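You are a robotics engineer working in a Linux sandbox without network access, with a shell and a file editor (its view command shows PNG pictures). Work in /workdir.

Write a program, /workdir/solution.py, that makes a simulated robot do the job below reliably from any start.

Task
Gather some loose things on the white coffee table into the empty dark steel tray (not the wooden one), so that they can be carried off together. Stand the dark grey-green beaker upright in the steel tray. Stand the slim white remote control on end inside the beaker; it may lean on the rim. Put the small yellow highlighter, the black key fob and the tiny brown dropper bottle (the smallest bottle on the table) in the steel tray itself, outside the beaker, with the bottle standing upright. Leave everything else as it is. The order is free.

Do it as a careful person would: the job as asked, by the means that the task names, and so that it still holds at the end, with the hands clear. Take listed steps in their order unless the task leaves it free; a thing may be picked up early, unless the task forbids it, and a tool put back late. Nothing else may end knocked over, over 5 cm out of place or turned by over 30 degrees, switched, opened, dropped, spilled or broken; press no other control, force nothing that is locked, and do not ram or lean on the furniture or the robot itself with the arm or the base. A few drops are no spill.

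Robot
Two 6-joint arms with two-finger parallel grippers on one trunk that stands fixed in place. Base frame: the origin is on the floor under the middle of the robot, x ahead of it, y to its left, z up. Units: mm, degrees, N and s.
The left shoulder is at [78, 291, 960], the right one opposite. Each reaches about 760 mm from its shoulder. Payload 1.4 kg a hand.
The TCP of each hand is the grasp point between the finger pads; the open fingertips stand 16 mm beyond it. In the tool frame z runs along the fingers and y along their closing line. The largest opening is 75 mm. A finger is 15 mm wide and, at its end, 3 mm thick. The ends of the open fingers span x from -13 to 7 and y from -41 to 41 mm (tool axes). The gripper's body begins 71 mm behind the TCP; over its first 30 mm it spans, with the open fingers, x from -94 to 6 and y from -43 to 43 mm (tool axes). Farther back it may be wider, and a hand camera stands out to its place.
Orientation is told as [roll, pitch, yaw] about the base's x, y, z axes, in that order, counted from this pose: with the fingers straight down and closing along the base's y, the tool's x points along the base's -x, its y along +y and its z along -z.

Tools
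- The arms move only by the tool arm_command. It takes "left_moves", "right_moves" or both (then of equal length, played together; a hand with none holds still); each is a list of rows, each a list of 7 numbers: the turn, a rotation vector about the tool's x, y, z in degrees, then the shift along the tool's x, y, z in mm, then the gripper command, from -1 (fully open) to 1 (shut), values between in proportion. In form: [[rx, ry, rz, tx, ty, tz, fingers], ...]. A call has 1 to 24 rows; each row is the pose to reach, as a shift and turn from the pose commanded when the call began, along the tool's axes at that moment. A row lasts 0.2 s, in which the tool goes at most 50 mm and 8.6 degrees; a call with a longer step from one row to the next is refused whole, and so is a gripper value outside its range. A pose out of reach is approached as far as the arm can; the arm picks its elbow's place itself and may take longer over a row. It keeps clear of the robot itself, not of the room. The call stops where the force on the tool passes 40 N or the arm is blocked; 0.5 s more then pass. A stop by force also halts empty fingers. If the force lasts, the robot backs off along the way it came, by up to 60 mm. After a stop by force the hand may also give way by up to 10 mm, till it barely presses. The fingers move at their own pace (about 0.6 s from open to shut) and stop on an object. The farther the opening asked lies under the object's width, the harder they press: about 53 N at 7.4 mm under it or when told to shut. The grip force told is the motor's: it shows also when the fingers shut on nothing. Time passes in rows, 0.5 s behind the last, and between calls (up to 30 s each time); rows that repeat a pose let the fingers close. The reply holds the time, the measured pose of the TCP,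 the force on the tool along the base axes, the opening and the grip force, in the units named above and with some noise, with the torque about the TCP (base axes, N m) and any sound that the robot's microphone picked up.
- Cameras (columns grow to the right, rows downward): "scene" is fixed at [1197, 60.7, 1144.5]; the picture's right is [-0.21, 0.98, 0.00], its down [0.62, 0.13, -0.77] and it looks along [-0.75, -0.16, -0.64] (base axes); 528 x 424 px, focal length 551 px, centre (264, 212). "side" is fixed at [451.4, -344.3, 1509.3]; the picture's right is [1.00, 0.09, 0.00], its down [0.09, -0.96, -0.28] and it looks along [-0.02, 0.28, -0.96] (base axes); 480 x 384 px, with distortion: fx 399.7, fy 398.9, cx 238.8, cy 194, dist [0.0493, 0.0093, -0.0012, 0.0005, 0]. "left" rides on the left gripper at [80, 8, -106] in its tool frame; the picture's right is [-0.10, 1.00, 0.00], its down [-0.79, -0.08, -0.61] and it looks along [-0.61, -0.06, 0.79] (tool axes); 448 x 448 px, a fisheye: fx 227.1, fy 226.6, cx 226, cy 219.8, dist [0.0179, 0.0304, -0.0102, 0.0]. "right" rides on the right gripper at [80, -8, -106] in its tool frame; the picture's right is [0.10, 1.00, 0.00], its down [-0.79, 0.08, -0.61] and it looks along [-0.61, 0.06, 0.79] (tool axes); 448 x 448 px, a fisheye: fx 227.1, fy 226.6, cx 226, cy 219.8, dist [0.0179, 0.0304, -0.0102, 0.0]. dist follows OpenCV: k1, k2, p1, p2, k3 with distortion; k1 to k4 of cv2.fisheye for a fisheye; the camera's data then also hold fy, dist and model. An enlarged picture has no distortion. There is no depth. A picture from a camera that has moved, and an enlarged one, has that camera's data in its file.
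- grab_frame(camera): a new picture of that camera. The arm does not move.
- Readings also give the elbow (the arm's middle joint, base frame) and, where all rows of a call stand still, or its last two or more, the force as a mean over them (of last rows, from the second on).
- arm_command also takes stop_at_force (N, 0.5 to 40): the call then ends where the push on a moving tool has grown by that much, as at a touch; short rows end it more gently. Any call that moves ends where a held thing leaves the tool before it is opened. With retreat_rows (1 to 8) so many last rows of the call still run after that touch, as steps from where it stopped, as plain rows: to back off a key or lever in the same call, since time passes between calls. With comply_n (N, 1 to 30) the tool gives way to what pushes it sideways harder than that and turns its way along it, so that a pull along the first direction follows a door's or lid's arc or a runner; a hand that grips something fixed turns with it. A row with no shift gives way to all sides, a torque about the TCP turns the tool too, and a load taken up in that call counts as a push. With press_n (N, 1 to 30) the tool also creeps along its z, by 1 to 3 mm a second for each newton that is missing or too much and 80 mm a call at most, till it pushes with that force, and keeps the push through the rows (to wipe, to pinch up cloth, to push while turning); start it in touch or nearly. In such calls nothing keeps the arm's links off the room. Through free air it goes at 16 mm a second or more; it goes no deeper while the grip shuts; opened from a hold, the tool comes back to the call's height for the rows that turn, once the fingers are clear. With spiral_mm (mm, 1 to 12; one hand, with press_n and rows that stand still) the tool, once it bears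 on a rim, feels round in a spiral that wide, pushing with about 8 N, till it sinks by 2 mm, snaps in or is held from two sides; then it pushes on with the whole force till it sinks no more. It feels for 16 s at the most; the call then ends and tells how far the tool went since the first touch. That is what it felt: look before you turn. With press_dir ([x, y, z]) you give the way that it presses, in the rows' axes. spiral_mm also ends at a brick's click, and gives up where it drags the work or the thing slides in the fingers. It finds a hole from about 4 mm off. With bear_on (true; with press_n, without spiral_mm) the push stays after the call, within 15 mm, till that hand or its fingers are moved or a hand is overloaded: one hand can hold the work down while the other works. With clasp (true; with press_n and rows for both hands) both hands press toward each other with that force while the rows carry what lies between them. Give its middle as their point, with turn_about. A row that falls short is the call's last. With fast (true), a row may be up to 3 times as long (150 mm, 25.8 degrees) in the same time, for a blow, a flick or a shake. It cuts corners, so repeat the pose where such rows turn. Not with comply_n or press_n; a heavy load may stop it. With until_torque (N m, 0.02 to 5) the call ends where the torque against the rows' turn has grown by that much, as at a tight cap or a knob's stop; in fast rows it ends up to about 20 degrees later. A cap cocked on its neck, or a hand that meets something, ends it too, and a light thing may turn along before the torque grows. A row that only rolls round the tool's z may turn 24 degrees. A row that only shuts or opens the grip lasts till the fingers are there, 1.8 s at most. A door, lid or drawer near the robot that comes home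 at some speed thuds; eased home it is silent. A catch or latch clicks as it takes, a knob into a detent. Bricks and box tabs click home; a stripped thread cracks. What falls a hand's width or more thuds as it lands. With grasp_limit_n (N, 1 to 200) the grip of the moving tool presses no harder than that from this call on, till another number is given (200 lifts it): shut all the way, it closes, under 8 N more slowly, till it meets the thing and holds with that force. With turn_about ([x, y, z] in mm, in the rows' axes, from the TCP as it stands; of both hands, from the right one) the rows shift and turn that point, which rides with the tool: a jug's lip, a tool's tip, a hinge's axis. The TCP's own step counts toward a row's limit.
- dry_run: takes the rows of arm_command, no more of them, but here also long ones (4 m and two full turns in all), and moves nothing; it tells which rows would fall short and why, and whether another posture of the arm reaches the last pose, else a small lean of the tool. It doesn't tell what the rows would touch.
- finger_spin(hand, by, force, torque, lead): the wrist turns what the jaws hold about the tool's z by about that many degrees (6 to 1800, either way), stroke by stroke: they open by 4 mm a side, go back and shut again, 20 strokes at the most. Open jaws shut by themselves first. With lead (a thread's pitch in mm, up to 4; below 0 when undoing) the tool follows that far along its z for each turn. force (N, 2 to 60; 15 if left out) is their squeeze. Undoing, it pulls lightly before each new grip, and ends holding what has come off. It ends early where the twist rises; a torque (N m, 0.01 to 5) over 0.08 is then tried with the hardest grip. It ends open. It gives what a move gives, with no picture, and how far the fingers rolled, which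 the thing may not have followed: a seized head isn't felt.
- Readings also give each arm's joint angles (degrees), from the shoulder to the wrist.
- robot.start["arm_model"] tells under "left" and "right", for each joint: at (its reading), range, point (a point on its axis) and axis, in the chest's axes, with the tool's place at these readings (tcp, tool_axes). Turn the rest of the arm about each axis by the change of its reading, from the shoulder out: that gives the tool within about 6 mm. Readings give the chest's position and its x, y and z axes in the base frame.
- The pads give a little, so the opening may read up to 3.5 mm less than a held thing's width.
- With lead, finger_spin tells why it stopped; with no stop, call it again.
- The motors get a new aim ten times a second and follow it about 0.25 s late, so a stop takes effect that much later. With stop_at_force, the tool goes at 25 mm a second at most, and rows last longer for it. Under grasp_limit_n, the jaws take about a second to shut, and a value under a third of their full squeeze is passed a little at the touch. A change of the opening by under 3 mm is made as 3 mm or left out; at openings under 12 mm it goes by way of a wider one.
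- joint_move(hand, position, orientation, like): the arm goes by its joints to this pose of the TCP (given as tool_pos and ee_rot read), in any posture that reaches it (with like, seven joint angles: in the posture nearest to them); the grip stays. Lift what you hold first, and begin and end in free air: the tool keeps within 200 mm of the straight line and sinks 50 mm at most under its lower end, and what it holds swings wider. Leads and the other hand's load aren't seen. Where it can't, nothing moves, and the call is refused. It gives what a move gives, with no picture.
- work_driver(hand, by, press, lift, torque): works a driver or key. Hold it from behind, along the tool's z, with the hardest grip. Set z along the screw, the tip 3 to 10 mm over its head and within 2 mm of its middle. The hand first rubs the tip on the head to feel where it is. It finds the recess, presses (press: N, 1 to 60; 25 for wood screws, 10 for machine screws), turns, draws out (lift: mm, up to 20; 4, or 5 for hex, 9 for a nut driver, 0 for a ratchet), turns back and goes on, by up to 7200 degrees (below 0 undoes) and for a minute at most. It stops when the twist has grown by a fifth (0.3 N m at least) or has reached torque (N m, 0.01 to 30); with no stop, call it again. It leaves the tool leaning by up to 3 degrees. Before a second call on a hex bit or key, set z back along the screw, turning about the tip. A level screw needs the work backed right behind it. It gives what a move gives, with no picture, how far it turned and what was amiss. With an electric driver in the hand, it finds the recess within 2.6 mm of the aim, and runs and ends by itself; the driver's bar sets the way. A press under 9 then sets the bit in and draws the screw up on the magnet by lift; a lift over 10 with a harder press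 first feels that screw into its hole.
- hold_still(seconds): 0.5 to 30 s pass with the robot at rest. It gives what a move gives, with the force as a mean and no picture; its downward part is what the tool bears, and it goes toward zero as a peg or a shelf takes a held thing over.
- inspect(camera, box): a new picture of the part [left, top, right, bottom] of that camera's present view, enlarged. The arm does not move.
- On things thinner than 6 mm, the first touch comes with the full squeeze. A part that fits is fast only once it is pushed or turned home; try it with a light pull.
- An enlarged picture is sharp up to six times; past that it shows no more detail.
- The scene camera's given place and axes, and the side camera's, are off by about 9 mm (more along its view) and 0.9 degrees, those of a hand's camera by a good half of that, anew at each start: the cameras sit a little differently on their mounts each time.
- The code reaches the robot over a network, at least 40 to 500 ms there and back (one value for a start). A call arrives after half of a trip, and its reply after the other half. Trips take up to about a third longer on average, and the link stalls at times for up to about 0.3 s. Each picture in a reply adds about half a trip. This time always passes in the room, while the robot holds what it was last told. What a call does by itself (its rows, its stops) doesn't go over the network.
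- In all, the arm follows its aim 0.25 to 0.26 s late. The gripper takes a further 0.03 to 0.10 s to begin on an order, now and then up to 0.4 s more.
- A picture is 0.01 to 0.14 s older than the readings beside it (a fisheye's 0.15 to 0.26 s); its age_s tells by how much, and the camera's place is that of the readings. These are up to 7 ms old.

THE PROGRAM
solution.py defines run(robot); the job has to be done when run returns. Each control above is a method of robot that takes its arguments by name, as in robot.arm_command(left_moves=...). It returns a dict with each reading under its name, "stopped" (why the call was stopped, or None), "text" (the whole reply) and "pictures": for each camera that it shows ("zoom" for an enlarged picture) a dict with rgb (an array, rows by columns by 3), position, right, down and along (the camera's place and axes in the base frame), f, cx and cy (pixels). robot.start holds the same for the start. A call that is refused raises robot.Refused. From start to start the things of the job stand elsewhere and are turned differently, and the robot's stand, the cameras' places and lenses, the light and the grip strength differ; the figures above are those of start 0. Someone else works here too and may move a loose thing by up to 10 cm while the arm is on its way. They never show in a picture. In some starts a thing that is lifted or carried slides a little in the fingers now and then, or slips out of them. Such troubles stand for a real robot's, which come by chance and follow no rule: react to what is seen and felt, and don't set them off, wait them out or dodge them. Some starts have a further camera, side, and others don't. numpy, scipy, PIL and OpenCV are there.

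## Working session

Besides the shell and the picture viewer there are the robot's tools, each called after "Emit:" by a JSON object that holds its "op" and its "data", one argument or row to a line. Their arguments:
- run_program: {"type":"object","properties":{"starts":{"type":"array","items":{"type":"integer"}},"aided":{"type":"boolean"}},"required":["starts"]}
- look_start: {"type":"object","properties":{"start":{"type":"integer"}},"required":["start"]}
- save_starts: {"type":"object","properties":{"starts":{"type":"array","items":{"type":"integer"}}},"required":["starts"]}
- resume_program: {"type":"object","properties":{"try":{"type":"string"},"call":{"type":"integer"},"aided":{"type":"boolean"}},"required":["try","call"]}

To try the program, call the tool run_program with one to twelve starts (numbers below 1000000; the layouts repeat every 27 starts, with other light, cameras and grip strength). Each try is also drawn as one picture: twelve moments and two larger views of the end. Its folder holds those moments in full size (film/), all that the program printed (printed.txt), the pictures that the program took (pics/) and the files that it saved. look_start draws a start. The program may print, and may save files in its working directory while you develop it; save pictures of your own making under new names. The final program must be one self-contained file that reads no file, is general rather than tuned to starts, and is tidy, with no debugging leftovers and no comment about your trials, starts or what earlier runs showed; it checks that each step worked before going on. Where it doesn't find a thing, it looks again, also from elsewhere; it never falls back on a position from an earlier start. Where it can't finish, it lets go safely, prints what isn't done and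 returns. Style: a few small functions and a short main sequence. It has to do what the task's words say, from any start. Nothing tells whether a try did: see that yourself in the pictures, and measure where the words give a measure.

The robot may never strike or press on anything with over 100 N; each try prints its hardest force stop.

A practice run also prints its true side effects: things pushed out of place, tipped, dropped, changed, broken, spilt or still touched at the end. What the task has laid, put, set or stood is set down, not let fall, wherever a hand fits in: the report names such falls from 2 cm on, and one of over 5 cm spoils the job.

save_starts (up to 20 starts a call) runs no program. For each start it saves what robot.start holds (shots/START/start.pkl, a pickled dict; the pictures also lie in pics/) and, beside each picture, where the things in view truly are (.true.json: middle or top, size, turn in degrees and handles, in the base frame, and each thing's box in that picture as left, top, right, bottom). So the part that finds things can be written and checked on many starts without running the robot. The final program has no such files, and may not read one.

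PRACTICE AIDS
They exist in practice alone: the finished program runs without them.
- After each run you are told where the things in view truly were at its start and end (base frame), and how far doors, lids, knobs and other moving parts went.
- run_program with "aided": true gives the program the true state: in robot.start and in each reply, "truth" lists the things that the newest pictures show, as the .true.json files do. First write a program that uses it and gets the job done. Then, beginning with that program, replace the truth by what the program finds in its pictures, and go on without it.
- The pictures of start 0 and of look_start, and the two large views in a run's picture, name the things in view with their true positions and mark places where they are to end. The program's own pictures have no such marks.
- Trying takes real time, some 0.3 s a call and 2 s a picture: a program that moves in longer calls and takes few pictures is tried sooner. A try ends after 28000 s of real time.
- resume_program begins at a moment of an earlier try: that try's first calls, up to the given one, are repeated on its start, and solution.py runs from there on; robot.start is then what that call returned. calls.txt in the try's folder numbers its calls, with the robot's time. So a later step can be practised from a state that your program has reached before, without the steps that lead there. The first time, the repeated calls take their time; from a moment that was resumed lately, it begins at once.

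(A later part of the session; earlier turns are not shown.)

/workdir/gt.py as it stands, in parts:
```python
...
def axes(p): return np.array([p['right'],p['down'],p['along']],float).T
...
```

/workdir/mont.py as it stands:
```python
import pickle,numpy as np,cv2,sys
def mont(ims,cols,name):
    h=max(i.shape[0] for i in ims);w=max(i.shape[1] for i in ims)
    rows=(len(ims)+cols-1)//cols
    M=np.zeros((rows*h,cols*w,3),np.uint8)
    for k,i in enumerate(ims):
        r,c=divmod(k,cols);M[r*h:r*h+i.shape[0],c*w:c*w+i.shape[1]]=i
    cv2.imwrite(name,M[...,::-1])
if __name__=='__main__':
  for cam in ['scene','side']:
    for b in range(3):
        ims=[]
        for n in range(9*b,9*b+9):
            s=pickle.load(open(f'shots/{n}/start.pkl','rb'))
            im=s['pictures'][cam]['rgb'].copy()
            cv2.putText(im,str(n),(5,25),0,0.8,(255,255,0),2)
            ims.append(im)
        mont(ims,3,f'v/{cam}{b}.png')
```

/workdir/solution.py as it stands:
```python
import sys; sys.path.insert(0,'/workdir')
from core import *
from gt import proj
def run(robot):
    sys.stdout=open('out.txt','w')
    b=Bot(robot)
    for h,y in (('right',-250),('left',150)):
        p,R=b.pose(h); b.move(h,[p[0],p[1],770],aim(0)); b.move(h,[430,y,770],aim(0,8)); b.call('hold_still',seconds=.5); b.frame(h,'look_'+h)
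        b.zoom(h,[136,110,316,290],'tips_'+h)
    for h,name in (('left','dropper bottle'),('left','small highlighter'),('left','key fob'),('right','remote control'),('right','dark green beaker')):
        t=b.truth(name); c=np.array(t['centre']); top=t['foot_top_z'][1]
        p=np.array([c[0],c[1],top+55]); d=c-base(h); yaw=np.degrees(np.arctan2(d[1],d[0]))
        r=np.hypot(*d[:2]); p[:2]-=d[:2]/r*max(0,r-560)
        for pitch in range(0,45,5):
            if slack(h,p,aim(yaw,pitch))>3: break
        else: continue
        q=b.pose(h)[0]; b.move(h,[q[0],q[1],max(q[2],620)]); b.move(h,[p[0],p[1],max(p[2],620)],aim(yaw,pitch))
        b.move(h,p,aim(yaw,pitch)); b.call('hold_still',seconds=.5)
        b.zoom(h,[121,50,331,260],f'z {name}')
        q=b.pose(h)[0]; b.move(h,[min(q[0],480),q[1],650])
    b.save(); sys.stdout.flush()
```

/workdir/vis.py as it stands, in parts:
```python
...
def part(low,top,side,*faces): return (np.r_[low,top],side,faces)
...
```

View /workdir/v/g.png

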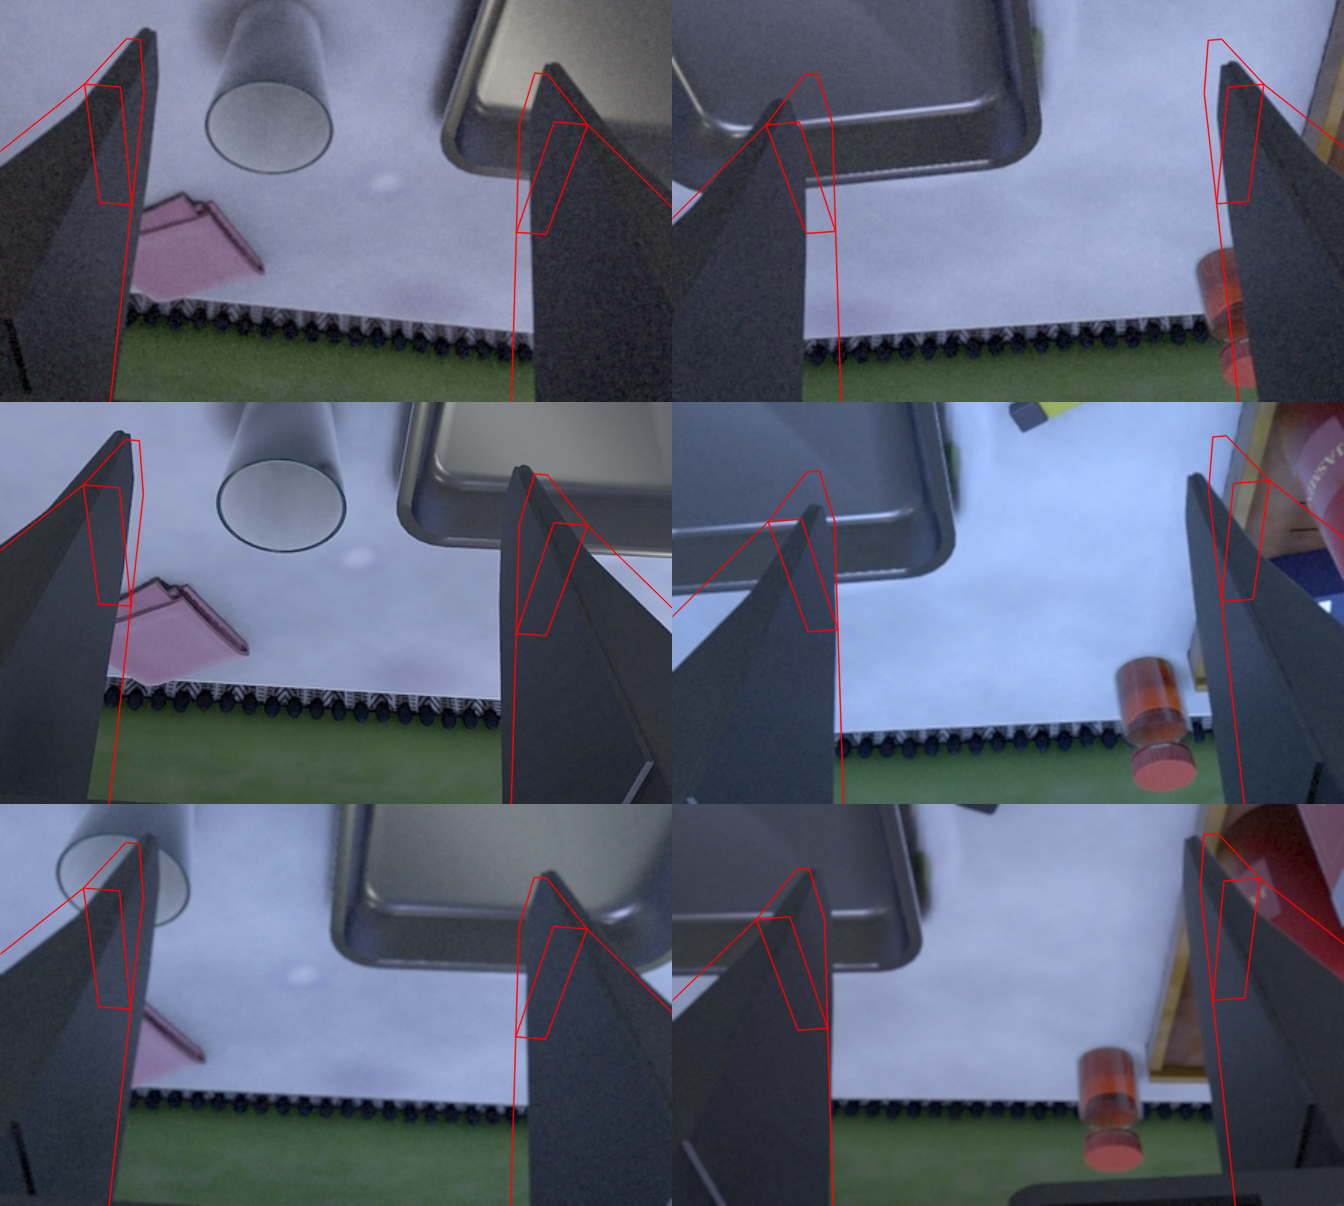

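```bash
cd /workdir
mkdir -p src; cat > src/a_head.py <<'E'
"""Gather the beaker, remote control, highlighter, key fob and dropper bottle into the steel tray.

Poses are 4 x 4 matrices in the base frame, in mm and degrees. A hand's frame has its origin at the TCP, z back up
the fingers, y along their closing line and x away from the camera. A thing's frame has its origin at its middle.
"""
from collections import namedtuple
from itertools import product

import cv2
import numpy as np
from scipy.spatial.transform import Rotation

TABLE = 425.0                                   # height of the table top
TRAY_RIM, TRAY_FLOOR = (400, 270), (320, 200)   # length and width
TRAY_HEIGHT, FLOOR = 48.0, TABLE + 2
OPEN = 75.0
UP = np.array([0.0, 0.0, 1.0])


class Setback(Exception):
    """A step did not work; the job goes on from a new look."""


# ---------------------------------------------------------------- geometry

def frame(x=0, y=0, z=0, roll=0, pitch=0, yaw=0):
    pose = np.eye(4)
    pose[:3, :3] = Rotation.from_euler('xyz', [roll, pitch, yaw], degrees=True).as_matrix()
    pose[:3, 3] = x, y, z
    return pose


def numbers(pose):
    """The inverse of frame()."""
    r = pose[:3, :3]
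    angles = np.arctan2([r[2, 1], -r[2, 0], r[1, 0]], [r[2, 2], np.hypot(r[0, 0], r[1, 0]), r[0, 0]])
    return np.r_[pose[:3, 3], np.degrees(angles)]


def apply(pose, points):
    return np.asarray(points, float) @ np.swapaxes(pose[..., :3, :3], -1, -2) + pose[..., None, :3, 3]


def shifted(pose, shift):
    pose = pose.copy()
    pose[..., :3, 3] += shift
    return pose


def gap(a, b):
    """The level distance between two poses."""
    return np.linalg.norm(a[..., :2, 3] - b[..., :2, 3], axis=-1)


def unit(v):
    return v / np.linalg.norm(v, axis=-1, keepdims=True)


inv = np.linalg.inv


E
cat > src/b_models.py <<'E'
# ---------------------------------------------------------------- what the things look like

def outline(length, width, z, x=0, y=0, corner=0):
    n = 1 if corner == 0 else 3 if corner < 8 else 9
    angle = np.radians(np.arange(4)[:, None] * 90 + np.linspace(0, 90, n)).ravel()
    return np.c_[x + np.repeat([1, -1, -1, 1], n) * (length / 2 - corner) + corner * np.cos(angle),
                 y + np.repeat([1, 1, -1, -1], n) * (width / 2 - corner) + corner * np.sin(angle), np.full(4 * n, z)]


def disc(diameter, z, x=0):
    return outline(diameter, diameter, z, x, corner=diameter / 2)


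def solid(low, high, colour, *marks):
    """A convex part, with (outline, colour) marks on its top. Colours are relative to the table's."""
    return np.r_[low, high], colour, marks


def finger_model(opening):
    def section(side, z, back, thick):
        inner, outer = side * opening / 2, side * (opening / 2 + thick)
        return np.array([[-7, inner, z], [back, inner, z], [back, outer, z], [-7, outer, z]])
    cuts = [(-16, 5, 2.5), (0, 20, 6), (20, 39, 11), (40, 58, 20)]
    return [solid(section(side, *a), section(side, *b), (.12, .12, .12))
            for side in (-1, 1) for a, b in zip(cuts, cuts[1:])]


REMOTE_KEYS = [(outline(9.5, 10.5, 8.5, x, y), (1.1, .55, .28) if (x, y) == (0, -8.3) else (1.05, 1, .95))
               for x in (0, -17, -34.2, -51.5) for y in (-8.3, 8.3)]
MODEL = {
    'remote': [solid(outline(134, 41, -7, corner=4), outline(134, 41, 5, corner=4), (1, .95, .95),
                     (outline(132, 39, 8, corner=4), (1.35, 1.25, 1.1)),
                     (outline(38.5, 30, 8.5, 40.5), (.85, .9, .8)), *REMOTE_KEYS)],
    'fob': [solid(outline(69, 33, -6, corner=6), outline(69, 33, 4, corner=6), (.17, .16, .19),
                  *[(outline(11, 16, 7.5, x), (.42, .4, .36)) for x in (-16.2, 0, 16.2)]),
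            solid(disc(25, -6, 47), disc(25, -5, 47), (.4, .4, .4), (disc(20, -5.5, 47), None))],
    'highlighter': [solid(outline(46, 22, -5, -11, corner=3), outline(46, 22, 5, -11, corner=3), (.7, .7, .14)),
                    solid(outline(22, 20.5, -5, 23), outline(22, 20.5, 5.5, 23), (.2, .19, .2))],
    'bottle': [solid(disc(28, -35), disc(28, 14), (.5, .27, .17)),
               solid(disc(24, 20), disc(24, 35.5), (.9, .85, .8), (disc(23, 35.5), (1.3, 1.2, 1.1)))],
    'beaker': [solid(disc(62, -54), disc(81.4, 54), (.62, .65, .62),
                     (disc(81.4, 54), (.18, .24, .25)), (disc(76.8, 54), (.62, .65, .62)))],
    'tray': [solid(outline(*TRAY_RIM, -1, corner=38), outline(*TRAY_RIM, 0, corner=38), (.3, .3, .3))],
}
SIZE = {'remote': (135, 42, 17), 'fob': (70, 34, 15), 'highlighter': (68, 22, 12), 'bottle': (28, 28, 71),
        'beaker': (81, 81, 108)}


E
cat > src/c_vision.py <<'E'
# ---------------------------------------------------------------- pictures

Picture = namedtuple('Picture', 'pose f centre fisheye rgb seen', defaults=(None, None, None))
LOOK_DOWN = frame(roll=180)


def picture(raw):
    pose = np.eye(4)
    pose[:3] = np.c_[raw['right'], raw['down'], raw['along'], raw['position']]
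    return Picture(pose, np.array([raw['f'], raw.get('fy', raw['f'])]), np.array([raw['cx'], raw['cy']]) - .5,
                   raw['dist'] if raw.get('model') == 'fisheye' else None, raw['rgb'],
                   np.ones(raw['rgb'].shape[:2], np.uint8))


def project(pic, points):
    q = (np.asarray(points, float) - pic.pose[:3, 3]) @ pic.pose[:3, :3]
    if pic.fisheye is None:
        scale = 1 / np.maximum(q[..., 2], 1e-3)
    else:
        r = np.hypot(q[..., 0], q[..., 1]) + 1e-9
        angle = np.arctan2(r, q[..., 2])
        scale = angle * np.polyval([*pic.fisheye[::-1], 1], np.minimum(angle, 1.3) ** 2) / r
    return q[..., :2] * scale[..., None] * pic.f + pic.centre


def ray(pic, pixels):
    d = (pixels - pic.centre) / pic.f
    return np.concatenate([d, np.ones_like(d[..., :1])], -1) @ pic.pose[:3, :3].T


def window(pic, points, grain, axes=None, margin=8):
    """The picture redrawn round some points at `grain` mm a pixel, as by a camera turned to them or to `axes`."""
    eye, middle = pic.pose[:3, 3], np.mean(points, 0)
    pose = np.eye(4) if axes is None else axes.copy()
    if axes is None:
        along = unit(middle - eye)
        down = unit(np.cross(along, pic.pose[:3, 0]))
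        pose[:3, :3] = np.c_[np.cross(down, along), down, along]
    pose[:3, 3] = eye
    view = Picture(pose, (middle - eye) @ pose[:3, 2] / grain, np.zeros(2))
    uv = project(view, points).clip(-900, 900)
    view = view._replace(centre=margin - uv.min(0))
    grid = np.dstack(np.meshgrid(*map(np.arange, np.ptp(uv, axis=0).astype(int) + 2 * margin)))
    source = project(pic, eye + ray(view, grid)).clip(-1e4, 1e4).astype(np.float32)
    smooth = cv2.GaussianBlur(pic.rgb, (0, 0), max(.3, .45 * pic.f[0] * grain / np.linalg.norm(middle - eye)))
    return view._replace(rgb=cv2.remap(smooth, source, None, cv2.INTER_LINEAR, borderMode=cv2.BORDER_REPLICATE),
                         seen=cv2.remap(pic.seen, source, None, cv2.INTER_NEAREST))


def corners(model, pose):
    return apply(pose, np.concatenate([part[0] for part in model]))


def draw(pic, model, pose, ground=1.0):
    """How the model would look in this picture, and which pixels it covers."""
    height, width = pic.seen.shape
    image = np.full((3 * height, 3 * width, 4), (150 * ground,) * 3 + (0,), np.uint8)
    eye = apply(inv(pose), pic.pose[None, :3, 3])[0]
    for points, colour, marks in sorted(model, key=lambda part: -np.linalg.norm(part[0].mean(0) - eye)):
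        for points, colour in [(points, colour)] + [mark for mark in marks if eye[2] > mark[0][0, 2]]:
            uv = (48 * project(pic, apply(pose, points)) + 16).clip(-1e6, 1e6).astype(np.int32)
            cv2.fillConvexPoly(image, cv2.convexHull(uv), [150 * c for c in colour or [ground] * 3] + [255], shift=4)
    image = cv2.resize(image, (width, height), interpolation=cv2.INTER_AREA)
    return image[..., :3], (image[..., 3] > 0).astype(np.uint8)


def grow(mask, pixels):
    return cv2.dilate(mask, cv2.getStructuringElement(cv2.MORPH_ELLIPSE, (2 * pixels + 1,) * 2))


def detail(rgb):
    """Edge directions and local colour contrast, which soft shadows and colour casts hardly change."""
    logs = np.log(cv2.GaussianBlur(rgb.astype(np.float32), (0, 0), 1.1) + 6)
    tones = cv2.transform(logs, np.float32([[.33, .33, .33], [1, -1, 0], [.4, .4, -.8]]))
    dx, dy = cv2.Sobel(tones, -1, 1, 0, scale=1 / 8), cv2.Sobel(tones, -1, 0, 1, scale=1 / 8)
    xx, yy, xy = (dx * dx).sum(2), (dy * dy).sum(2), (dx * dy).sum(2)
    edges = np.dstack([xx - yy, 2 * xy]) / (xx + yy + .025 ** 2)[..., None]
    contrast = (tones - cv2.GaussianBlur(tones, (0, 0), 3.5)) * np.float32([4, 8, 8])
    return np.dstack([1.4 * edges, np.tanh(contrast)])


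def search(view, model, poses, ground=1.0):
    """Slide the model, in each of the poses, over a view from straight above: (score, pose), best first."""
    seen = detail(view.rgb) * view.seen[..., None]
    power, found = (seen ** 2).sum(2), []
    for pose in poses:
        uv = project(view, corners(model, pose))
        width, height = np.ptp(uv, axis=0).astype(int) + 12
        if height > power.shape[0] or width > power.shape[1]:
            continue
        patch = view._replace(centre=view.centre + 6 - uv.min(0), seen=np.empty((height, width)))
        rgb, cover = draw(patch, model, pose, ground)
        mask = grow(cover, 2).astype(np.float32)
        wanted = detail(rgb) * mask[..., None]
        own = (wanted ** 2).sum()
        score = sum(cv2.matchTemplate(seen[..., i], wanted[..., i], cv2.TM_CCORR) for i in range(5))
        score /= np.sqrt(own * (cv2.matchTemplate(power, mask, cv2.TM_CCORR) + .1 * own))
        for _ in range(3):
            _, best, _, at = cv2.minMaxLoc(score)
            cv2.circle(score, at, 20, 0, -1)
            line = ray(view, project(patch, pose[:3, 3]) + at)
            place = view.pose[:3, 3] + line * (pose[2, 3] - view.pose[2, 3]) / line[2]
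            found.append((best, shifted(pose, place - pose[:3, 3])))
    return sorted(found, key=lambda match: -match[0])


def refine(pic, model, pose, play, grains, ground=1.0, rim_only=False):
    """Fit the model to the picture from coarse to fine. `play` is the doubt in its own x, y, z, roll, pitch, yaw."""
    free, x = np.flatnonzero(play), np.zeros(6)
    hold = (.03 / np.array(play, float)[free]) ** 2
    radius = np.linalg.norm(corners(model, np.eye(4)), axis=1).max()
    for grain in grains:
        view = window(pic, corners(model, pose @ frame(*x)), grain)
        cover = draw(view, model, pose @ frame(*x))[1]
        mask = grow(cover, 4) * view.seen * (grow(1 - cover, 3) if rim_only else 1) > 0
        if mask.sum() < 30:
            return 0.0, pose
        seen = detail(view.rgb)[mask].ravel()

        def looks(x):
            wanted = detail(draw(view, model, pose @ frame(*x), ground)[0])[mask].ravel()
            return wanted / (np.linalg.norm(wanted) + 1e-6)

        steps = np.diag(.4 * grain * np.r_[1, 1, 1, [np.degrees(1 / radius)] * 3])[free]
        for _ in range(8):
            now = looks(x)
            slope = np.array([(looks(x + s) - looks(x - s)) / (2 * s.sum()) for s in steps])
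            gain = max(now @ seen, 1e-3)
            change = np.zeros(6)
            change[free] = np.linalg.solve(slope @ slope.T + np.diag(hold),
                                           slope @ (seen / gain - now) - hold * x[free])
            x = max((x + k * change for k in (0, 1, 3, 8)),
                    key=lambda x: looks(x) @ seen / gain - hold @ x[free] ** 2 / 2)
            if looks(x) @ seen < 1.002 * gain:
                break
    own = (detail(draw(view, model, pose @ frame(*x), ground)[0])[mask] ** 2).sum()
    return float(looks(x) @ seen / np.sqrt(seen @ seen + .1 * own + 1e-6)), pose @ frame(*x)


E
cat > dv.py <<'E'
# dev helpers: loads the src parts into this namespace
import glob,pickle,time,sys,os
for _f in sorted(glob.glob('/workdir/src/[a-y]_*.py')): exec(compile(open(_f).read(),_f,'exec'))
from mont import mont
np.set_printoptions(precision=1,suppress=True,linewidth=200)
NAME={'remote':'remote control','fob':'key fob','highlighter':'small highlighter','bottle':'dropper bottle','beaker':'dark green beaker','tray':'steel tray'}
def true_pose(T,k):
    t=[t for t in T if t['name']==NAME[k] and 'centre' in t][0]
    if k=='tray': return frame(*t['centre'][:2],TABLE+48,yaw=(t['yaw']+180)%180-90)
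    P=frame(*t['centre'][:2],t['foot_top_z'][0]+SIZE[k][2]/2,yaw=t['yaw'] if k not in('bottle','beaker') else 0)
    return P@frame(-12) if k=='fob' else P
def bright(im): return (255*(im/255)**.6).astype(np.uint8)
def overlay(pic,model,T,im,col=(255,0,0)):
    for pts0,c,marks in model:
        for pts in [pts0]+[f[0] for f in marks]:
            cv2.polylines(im,[cv2.convexHull((project(pic,apply(T,pts)).clip(-1e4,1e4)*16).astype(np.int32))],True,col,1,cv2.LINE_AA,4)
def hand_of(r,h): return frame(*r[h+'_tool_pos'],*r[h+'_ee_rot'])
def pics(pat):
    for f in sorted(glob.glob(pat)):
        last={}
        for tag,r in pickle.load(open(f,'rb')):
            last={**last,**r}
            if tag!='start':
                for c,p in r.get('pictures',{}).items(): yield f.split('/')[1],tag,picture(p),last
E
cat > t1.py <<'E'
from dv import *
ims=[]
for run,tag,pic,r in pics('runs/006_start*/log.pkl'):
    if tag.startswith('tips') or tag.startswith('z '):
        h='left' if any(k in tag for k in('left','bottle','high','fob')) else 'right'
        H=hand_of(r,h); t0=time.time()
        s,T=refine(pic,finger_model(75),H,[5,5,5,0,0,0],(3,1.5,.7,.4))
        print(run[4:],tag[:10],h,round(s,2),(inv(H)@T)[:3,3],round(time.time()-t0,1),end=' | ' if 'beaker' not in tag else '\n')
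        if tag.startswith('tips'):
            im=bright(pic.rgb); overlay(pic,finger_model(75),T,im); ims.append(im[180:])
mont(ims,4,'v/g.png')
E
python3 t1.py | sed 's/start[0-9]* //2g; s/z //g'
```

```text
start11 tips_right right 0.44 [-1.7  2.5  0.4] 1.2 | tips_left left 0.47 [-4.4 -1.1 17.5] 1.3 | dropper  left 0.48 [-3.6 -0.8 14.1] 1.5 | small hi left 0.54 [-3.7 -1.8 14.2] 1.4 | key fob left 0.49 [-3.7 -1.2 16.1] 1.7 | remote c right 0.55 [-1.6  2.4  0.4] 2.4 | dark gre right 0.54 [-2.1  2.5 -0.8] 1.9
start13 tips_right right 0.51 [ 0.4 -2.7 -0.7] 1.7 | tips_left left 0.47 [ 9.9 -3.4 -1.7] 1.4 | dropper  left 0.49 [10.1 -2.7 -1.1] 1.9 | small hi left 0.53 [10.7 -3.  -2.9] 1.4 | key fob left 0.57 [10.2 -3.1 -2.2] 1.8 | remote c right 0.7 [ 0.6 -2.9 -2. ] 2.1 | dark gre right 0.6 [-0.  -2.7 -2.6] 1.2
start17 tips_right right 0.47 [-0.4  2.4  0.4] 1.1 | tips_left left 0.39 [ 4.7 -1.7 -4.9] 2.0 | dropper  left 0.55 [ 3.3 -1.5 -1.9] 3.1 | small hi left 0.55 [ 4.9 -1.3 -5.8] 2.5 | key fob left 0.46 [ 4.8 -1.1 -6. ] 1.4 | remote c right 0.63 [-0.2  2.5 -0.4] 2.4 | dark gre right 0.61 [-0.3  2.5 -1. ] 1.5
start2 tips_right right 0.5 [ 5.7 -4.3 -4.5] 2.1 | tips_left left 0.46 [ 2.  -3.  -0.9] 1.6 | dropper  left 0.5 [ 1.9 -3.3 -1.4] 1.4 | small hi left 0.51 [ 2.1 -2.9 -1.8] 1.7 | key fob left 0.48 [ 2.8 -3.1 -1. ] 2.8 | remote c right 0.67 [ 6.4 -4.1 -6.3] 2.3 | dark gre right 0.67 [ 6.2 -4.4 -5.7] 1.4
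start5 tips_right right 0.5 [-0.2 -2.1  4.2] 1.7 | tips_left left 0.46 [ 6.9 -2.6 -7.6] 2.0 | dropper  left 0.46 [ 6.9 -2.8 -7.1] 3.1 | small hi left 0.46 [ 7.2 -3.  -7.6] 2.9 | key fob left 0.52 [ 7.6 -2.6 -8.7] 1.9 | remote c right 0.64 [ 0.4 -2.3  3.2] 1.7 | dark gre right 0.63 [ 0.  -2.4  3.6] 1.2
start9 tips_right right 0.55 [ 5.7 -1.4 -0.6] 1.3 | tips_left left 0.42 [1.1 8.8 6.6] 2.1 | dropper  left 0.5 [1.3 9.2 6.1] 2.7 | small hi left 0.39 [1.2 9.6 6.1] 1.4 | key fob left 0.52 [2.1 8.8 4.1] 1.4 | remote c right 0.69 [ 6.1 -1.5 -1.4] 1.5 | dark gre right 0.7 [ 6.  -1.5 -1.5] 1.3
```

View /workdir/v/g.png

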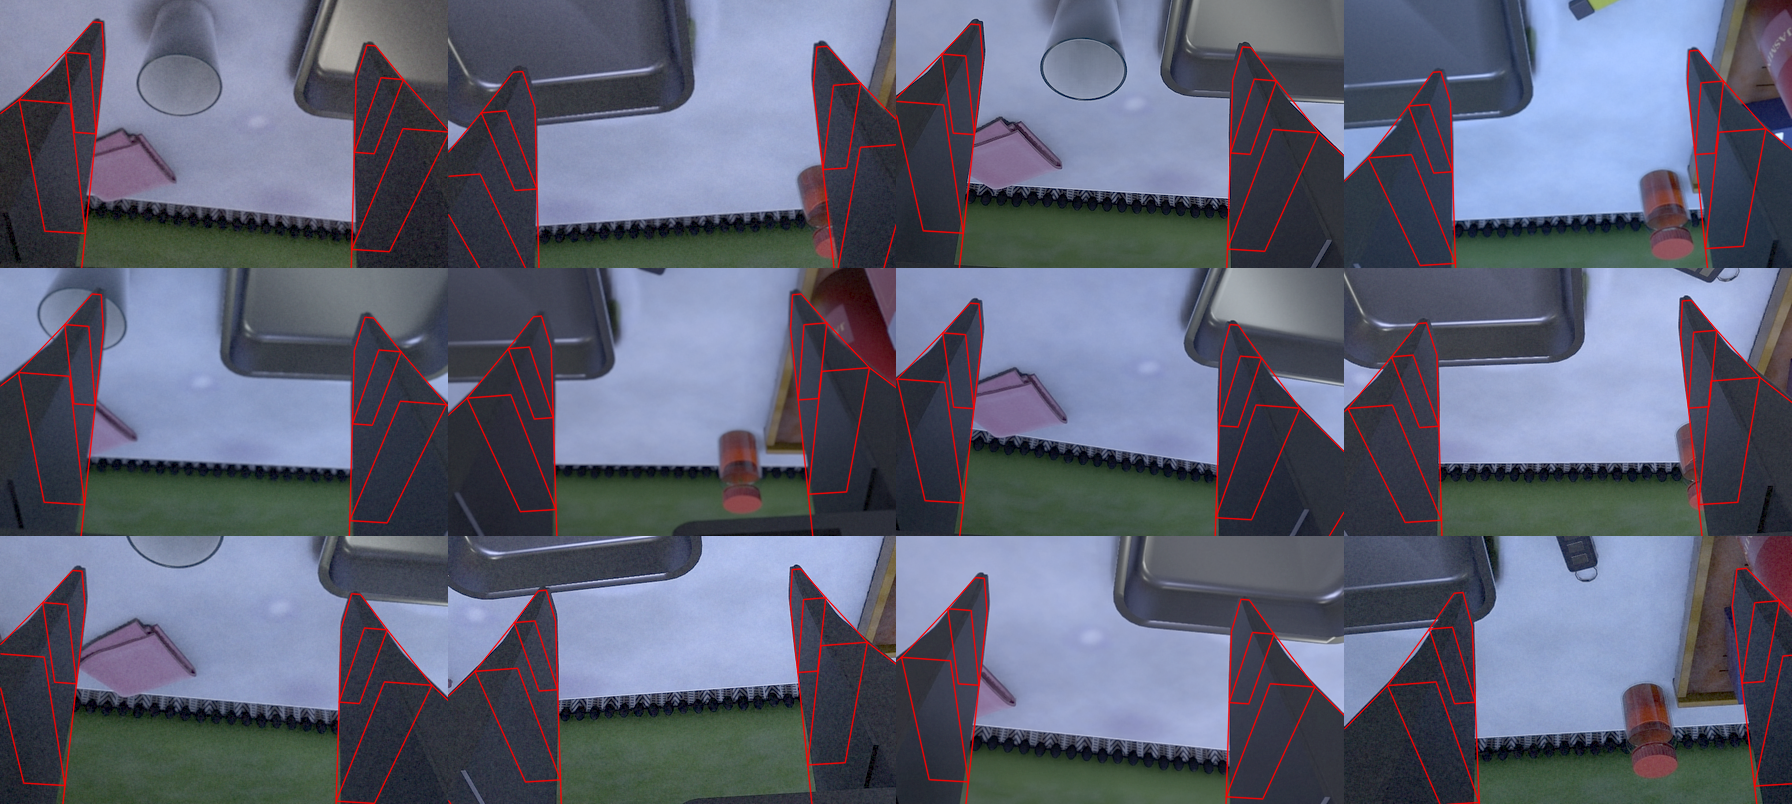

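```bash
cd /workdir && ls -la . src && cat src/a_head.py src/b_models.py
```

```text
.:
total 84
drwxr-xr-x  9 agent agent 4096 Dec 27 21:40 .
drwxr-xr-x 22 root  root  4096 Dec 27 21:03 ..
drwxr-xr-x  2 agent agent 4096 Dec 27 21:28 __pycache__
-rw-r--r--  1 agent agent 2812 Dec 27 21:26 core.py
-rw-r--r--  1 agent agent 1406 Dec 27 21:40 dv.py
-rw-r--r--  1 agent agent 2066 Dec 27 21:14 gt.py
-rw-r--r--  1 agent agent  701 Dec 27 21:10 mont.py
drwxr-xr-x  2 agent agent 4096 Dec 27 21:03 pics
-rw-r--r--  1 agent agent  459 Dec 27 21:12 r1.py
drwxr-xr-x 11 agent agent 4096 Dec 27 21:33 runs
drwxr-xr-x 42 agent agent 4096 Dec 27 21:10 shots
-rw-r--r--  1 agent agent 1184 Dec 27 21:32 solution.py
drwxr-xr-x  2 agent agent 4096 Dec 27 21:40 src
drwxr-xr-x  3 agent agent 4096 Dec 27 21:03 start0
-rw-r--r--  1 agent agent  604 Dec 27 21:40 t1.py
-rw-r--r--  1 agent agent 2525 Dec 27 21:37 t_vis.py
-rw-r--r--  1 agent agent  942 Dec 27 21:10 tr.py
drwxr-xr-x  2 agent agent 4096 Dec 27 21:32 v
-rw-r--r--  1 agent agent 7378 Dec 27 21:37 vis.py

src:
total 24
drwxr-xr-x 2 agent agent 4096 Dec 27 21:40 .
drwxr-xr-x 9 agent agent 4096 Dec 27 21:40 ..
-rw-r--r-- 1 agent agent 1754 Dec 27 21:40 a_head.py
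-rw-r--r-- 1 agent agent 2740 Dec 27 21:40 b_models.py
-rw-r--r-- 1 agent agent 7114 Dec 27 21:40 c_vision.py
"""Gather the beaker, remote control, highlighter, key fob and dropper bottle into the steel tray.

Poses are 4 x 4 matrices in the base frame, in mm and degrees. A hand's frame has its origin at the TCP, z back up
the fingers, y along their closing line and x away from the camera. A thing's frame has its origin at its middle.
"""
from collections import namedtuple
from itertools import product

import cv2
import numpy as np
from scipy.spatial.transform import Rotation

TABLE = 425.0                                   # height of the table top
TRAY_RIM, TRAY_FLOOR = (400, 270), (320, 200)   # length and width
TRAY_HEIGHT, FLOOR = 48.0, TABLE + 2
OPEN = 75.0
UP = np.array([0.0, 0.0, 1.0])


class Setback(Exception):
    """A step did not work; the job goes on from a new look."""


# ---------------------------------------------------------------- geometry

def frame(x=0, y=0, z=0, roll=0, pitch=0, yaw=0):
    pose = np.eye(4)
    pose[:3, :3] = Rotation.from_euler('xyz', [roll, pitch, yaw], degrees=True).as_matrix()
    pose[:3, 3] = x, y, z
    return pose


def numbers(pose):
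    """The inverse of frame()."""
    r = pose[:3, :3]
    angles = np.arctan2([r[2, 1], -r[2, 0], r[1, 0]], [r[2, 2], np.hypot(r[0, 0], r[1, 0]), r[0, 0]])
    return np.r_[pose[:3, 3], np.degrees(angles)]


def apply(pose, points):
    return np.asarray(points, float) @ np.swapaxes(pose[..., :3, :3], -1, -2) + pose[..., None, :3, 3]


def shifted(pose, shift):
    pose = pose.copy()
    pose[..., :3, 3] += shift
    return pose


def gap(a, b):
    """The level distance between two poses."""
    return np.linalg.norm(a[..., :2, 3] - b[..., :2, 3], axis=-1)


def unit(v):
    return v / np.linalg.norm(v, axis=-1, keepdims=True)


inv = np.linalg.inv


# ---------------------------------------------------------------- what the things look like

def outline(length, width, z, x=0, y=0, corner=0):
    n = 1 if corner == 0 else 3 if corner < 8 else 9
    angle = np.radians(np.arange(4)[:, None] * 90 + np.linspace(0, 90, n)).ravel()
    return np.c_[x + np.repeat([1, -1, -1, 1], n) * (length / 2 - corner) + corner * np.cos(angle),
                 y + np.repeat([1, 1, -1, -1], n) * (width / 2 - corner) + corner * np.sin(angle), np.full(4 * n, z)]


def disc(diameter, z, x=0):
    return outline(diameter, diameter, z, x, corner=diameter / 2)


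def solid(low, high, colour, *marks):
    """A convex part, with (outline, colour) marks on its top. Colours are relative to the table's."""
    return np.r_[low, high], colour, marks


def finger_model(opening):
    def section(side, z, back, thick):
        inner, outer = side * opening / 2, side * (opening / 2 + thick)
        return np.array([[-7, inner, z], [back, inner, z], [back, outer, z], [-7, outer, z]])
    cuts = [(-16, 5, 2.5), (0, 20, 6), (20, 39, 11), (40, 58, 20)]
    return [solid(section(side, *a), section(side, *b), (.12, .12, .12))
            for side in (-1, 1) for a, b in zip(cuts, cuts[1:])]


REMOTE_KEYS = [(outline(9.5, 10.5, 8.5, x, y), (1.1, .55, .28) if (x, y) == (0, -8.3) else (1.05, 1, .95))
               for x in (0, -17, -34.2, -51.5) for y in (-8.3, 8.3)]
MODEL = {
    'remote': [solid(outline(134, 41, -7, corner=4), outline(134, 41, 5, corner=4), (1, .95, .95),
                     (outline(132, 39, 8, corner=4), (1.35, 1.25, 1.1)),
                     (outline(38.5, 30, 8.5, 40.5), (.85, .9, .8)), *REMOTE_KEYS)],
    'fob': [solid(outline(69, 33, -6, corner=6), outline(69, 33, 4, corner=6), (.17, .16, .19),
                  *[(outline(11, 16, 7.5, x), (.42, .4, .36)) for x in (-16.2, 0, 16.2)]),
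            solid(disc(25, -6, 47), disc(25, -5, 47), (.4, .4, .4), (disc(20, -5.5, 47), None))],
    'highlighter': [solid(outline(46, 22, -5, -11, corner=3), outline(46, 22, 5, -11, corner=3), (.7, .7, .14)),
                    solid(outline(22, 20.5, -5, 23), outline(22, 20.5, 5.5, 23), (.2, .19, .2))],
    'bottle': [solid(disc(28, -35), disc(28, 14), (.5, .27, .17)),
               solid(disc(24, 20), disc(24, 35.5), (.9, .85, .8), (disc(23, 35.5), (1.3, 1.2, 1.1)))],
    'beaker': [solid(disc(62, -54), disc(81.4, 54), (.62, .65, .62),
                     (disc(81.4, 54), (.18, .24, .25)), (disc(76.8, 54), (.62, .65, .62)))],
    'tray': [solid(outline(*TRAY_RIM, -1, corner=38), outline(*TRAY_RIM, 0, corner=38), (.3, .3, .3))],
}
SIZE = {'remote': (135, 42, 17), 'fob': (70, 34, 15), 'highlighter': (68, 22, 12), 'bottle': (28, 28, 71),
        'beaker': (81, 81, 108)}
```

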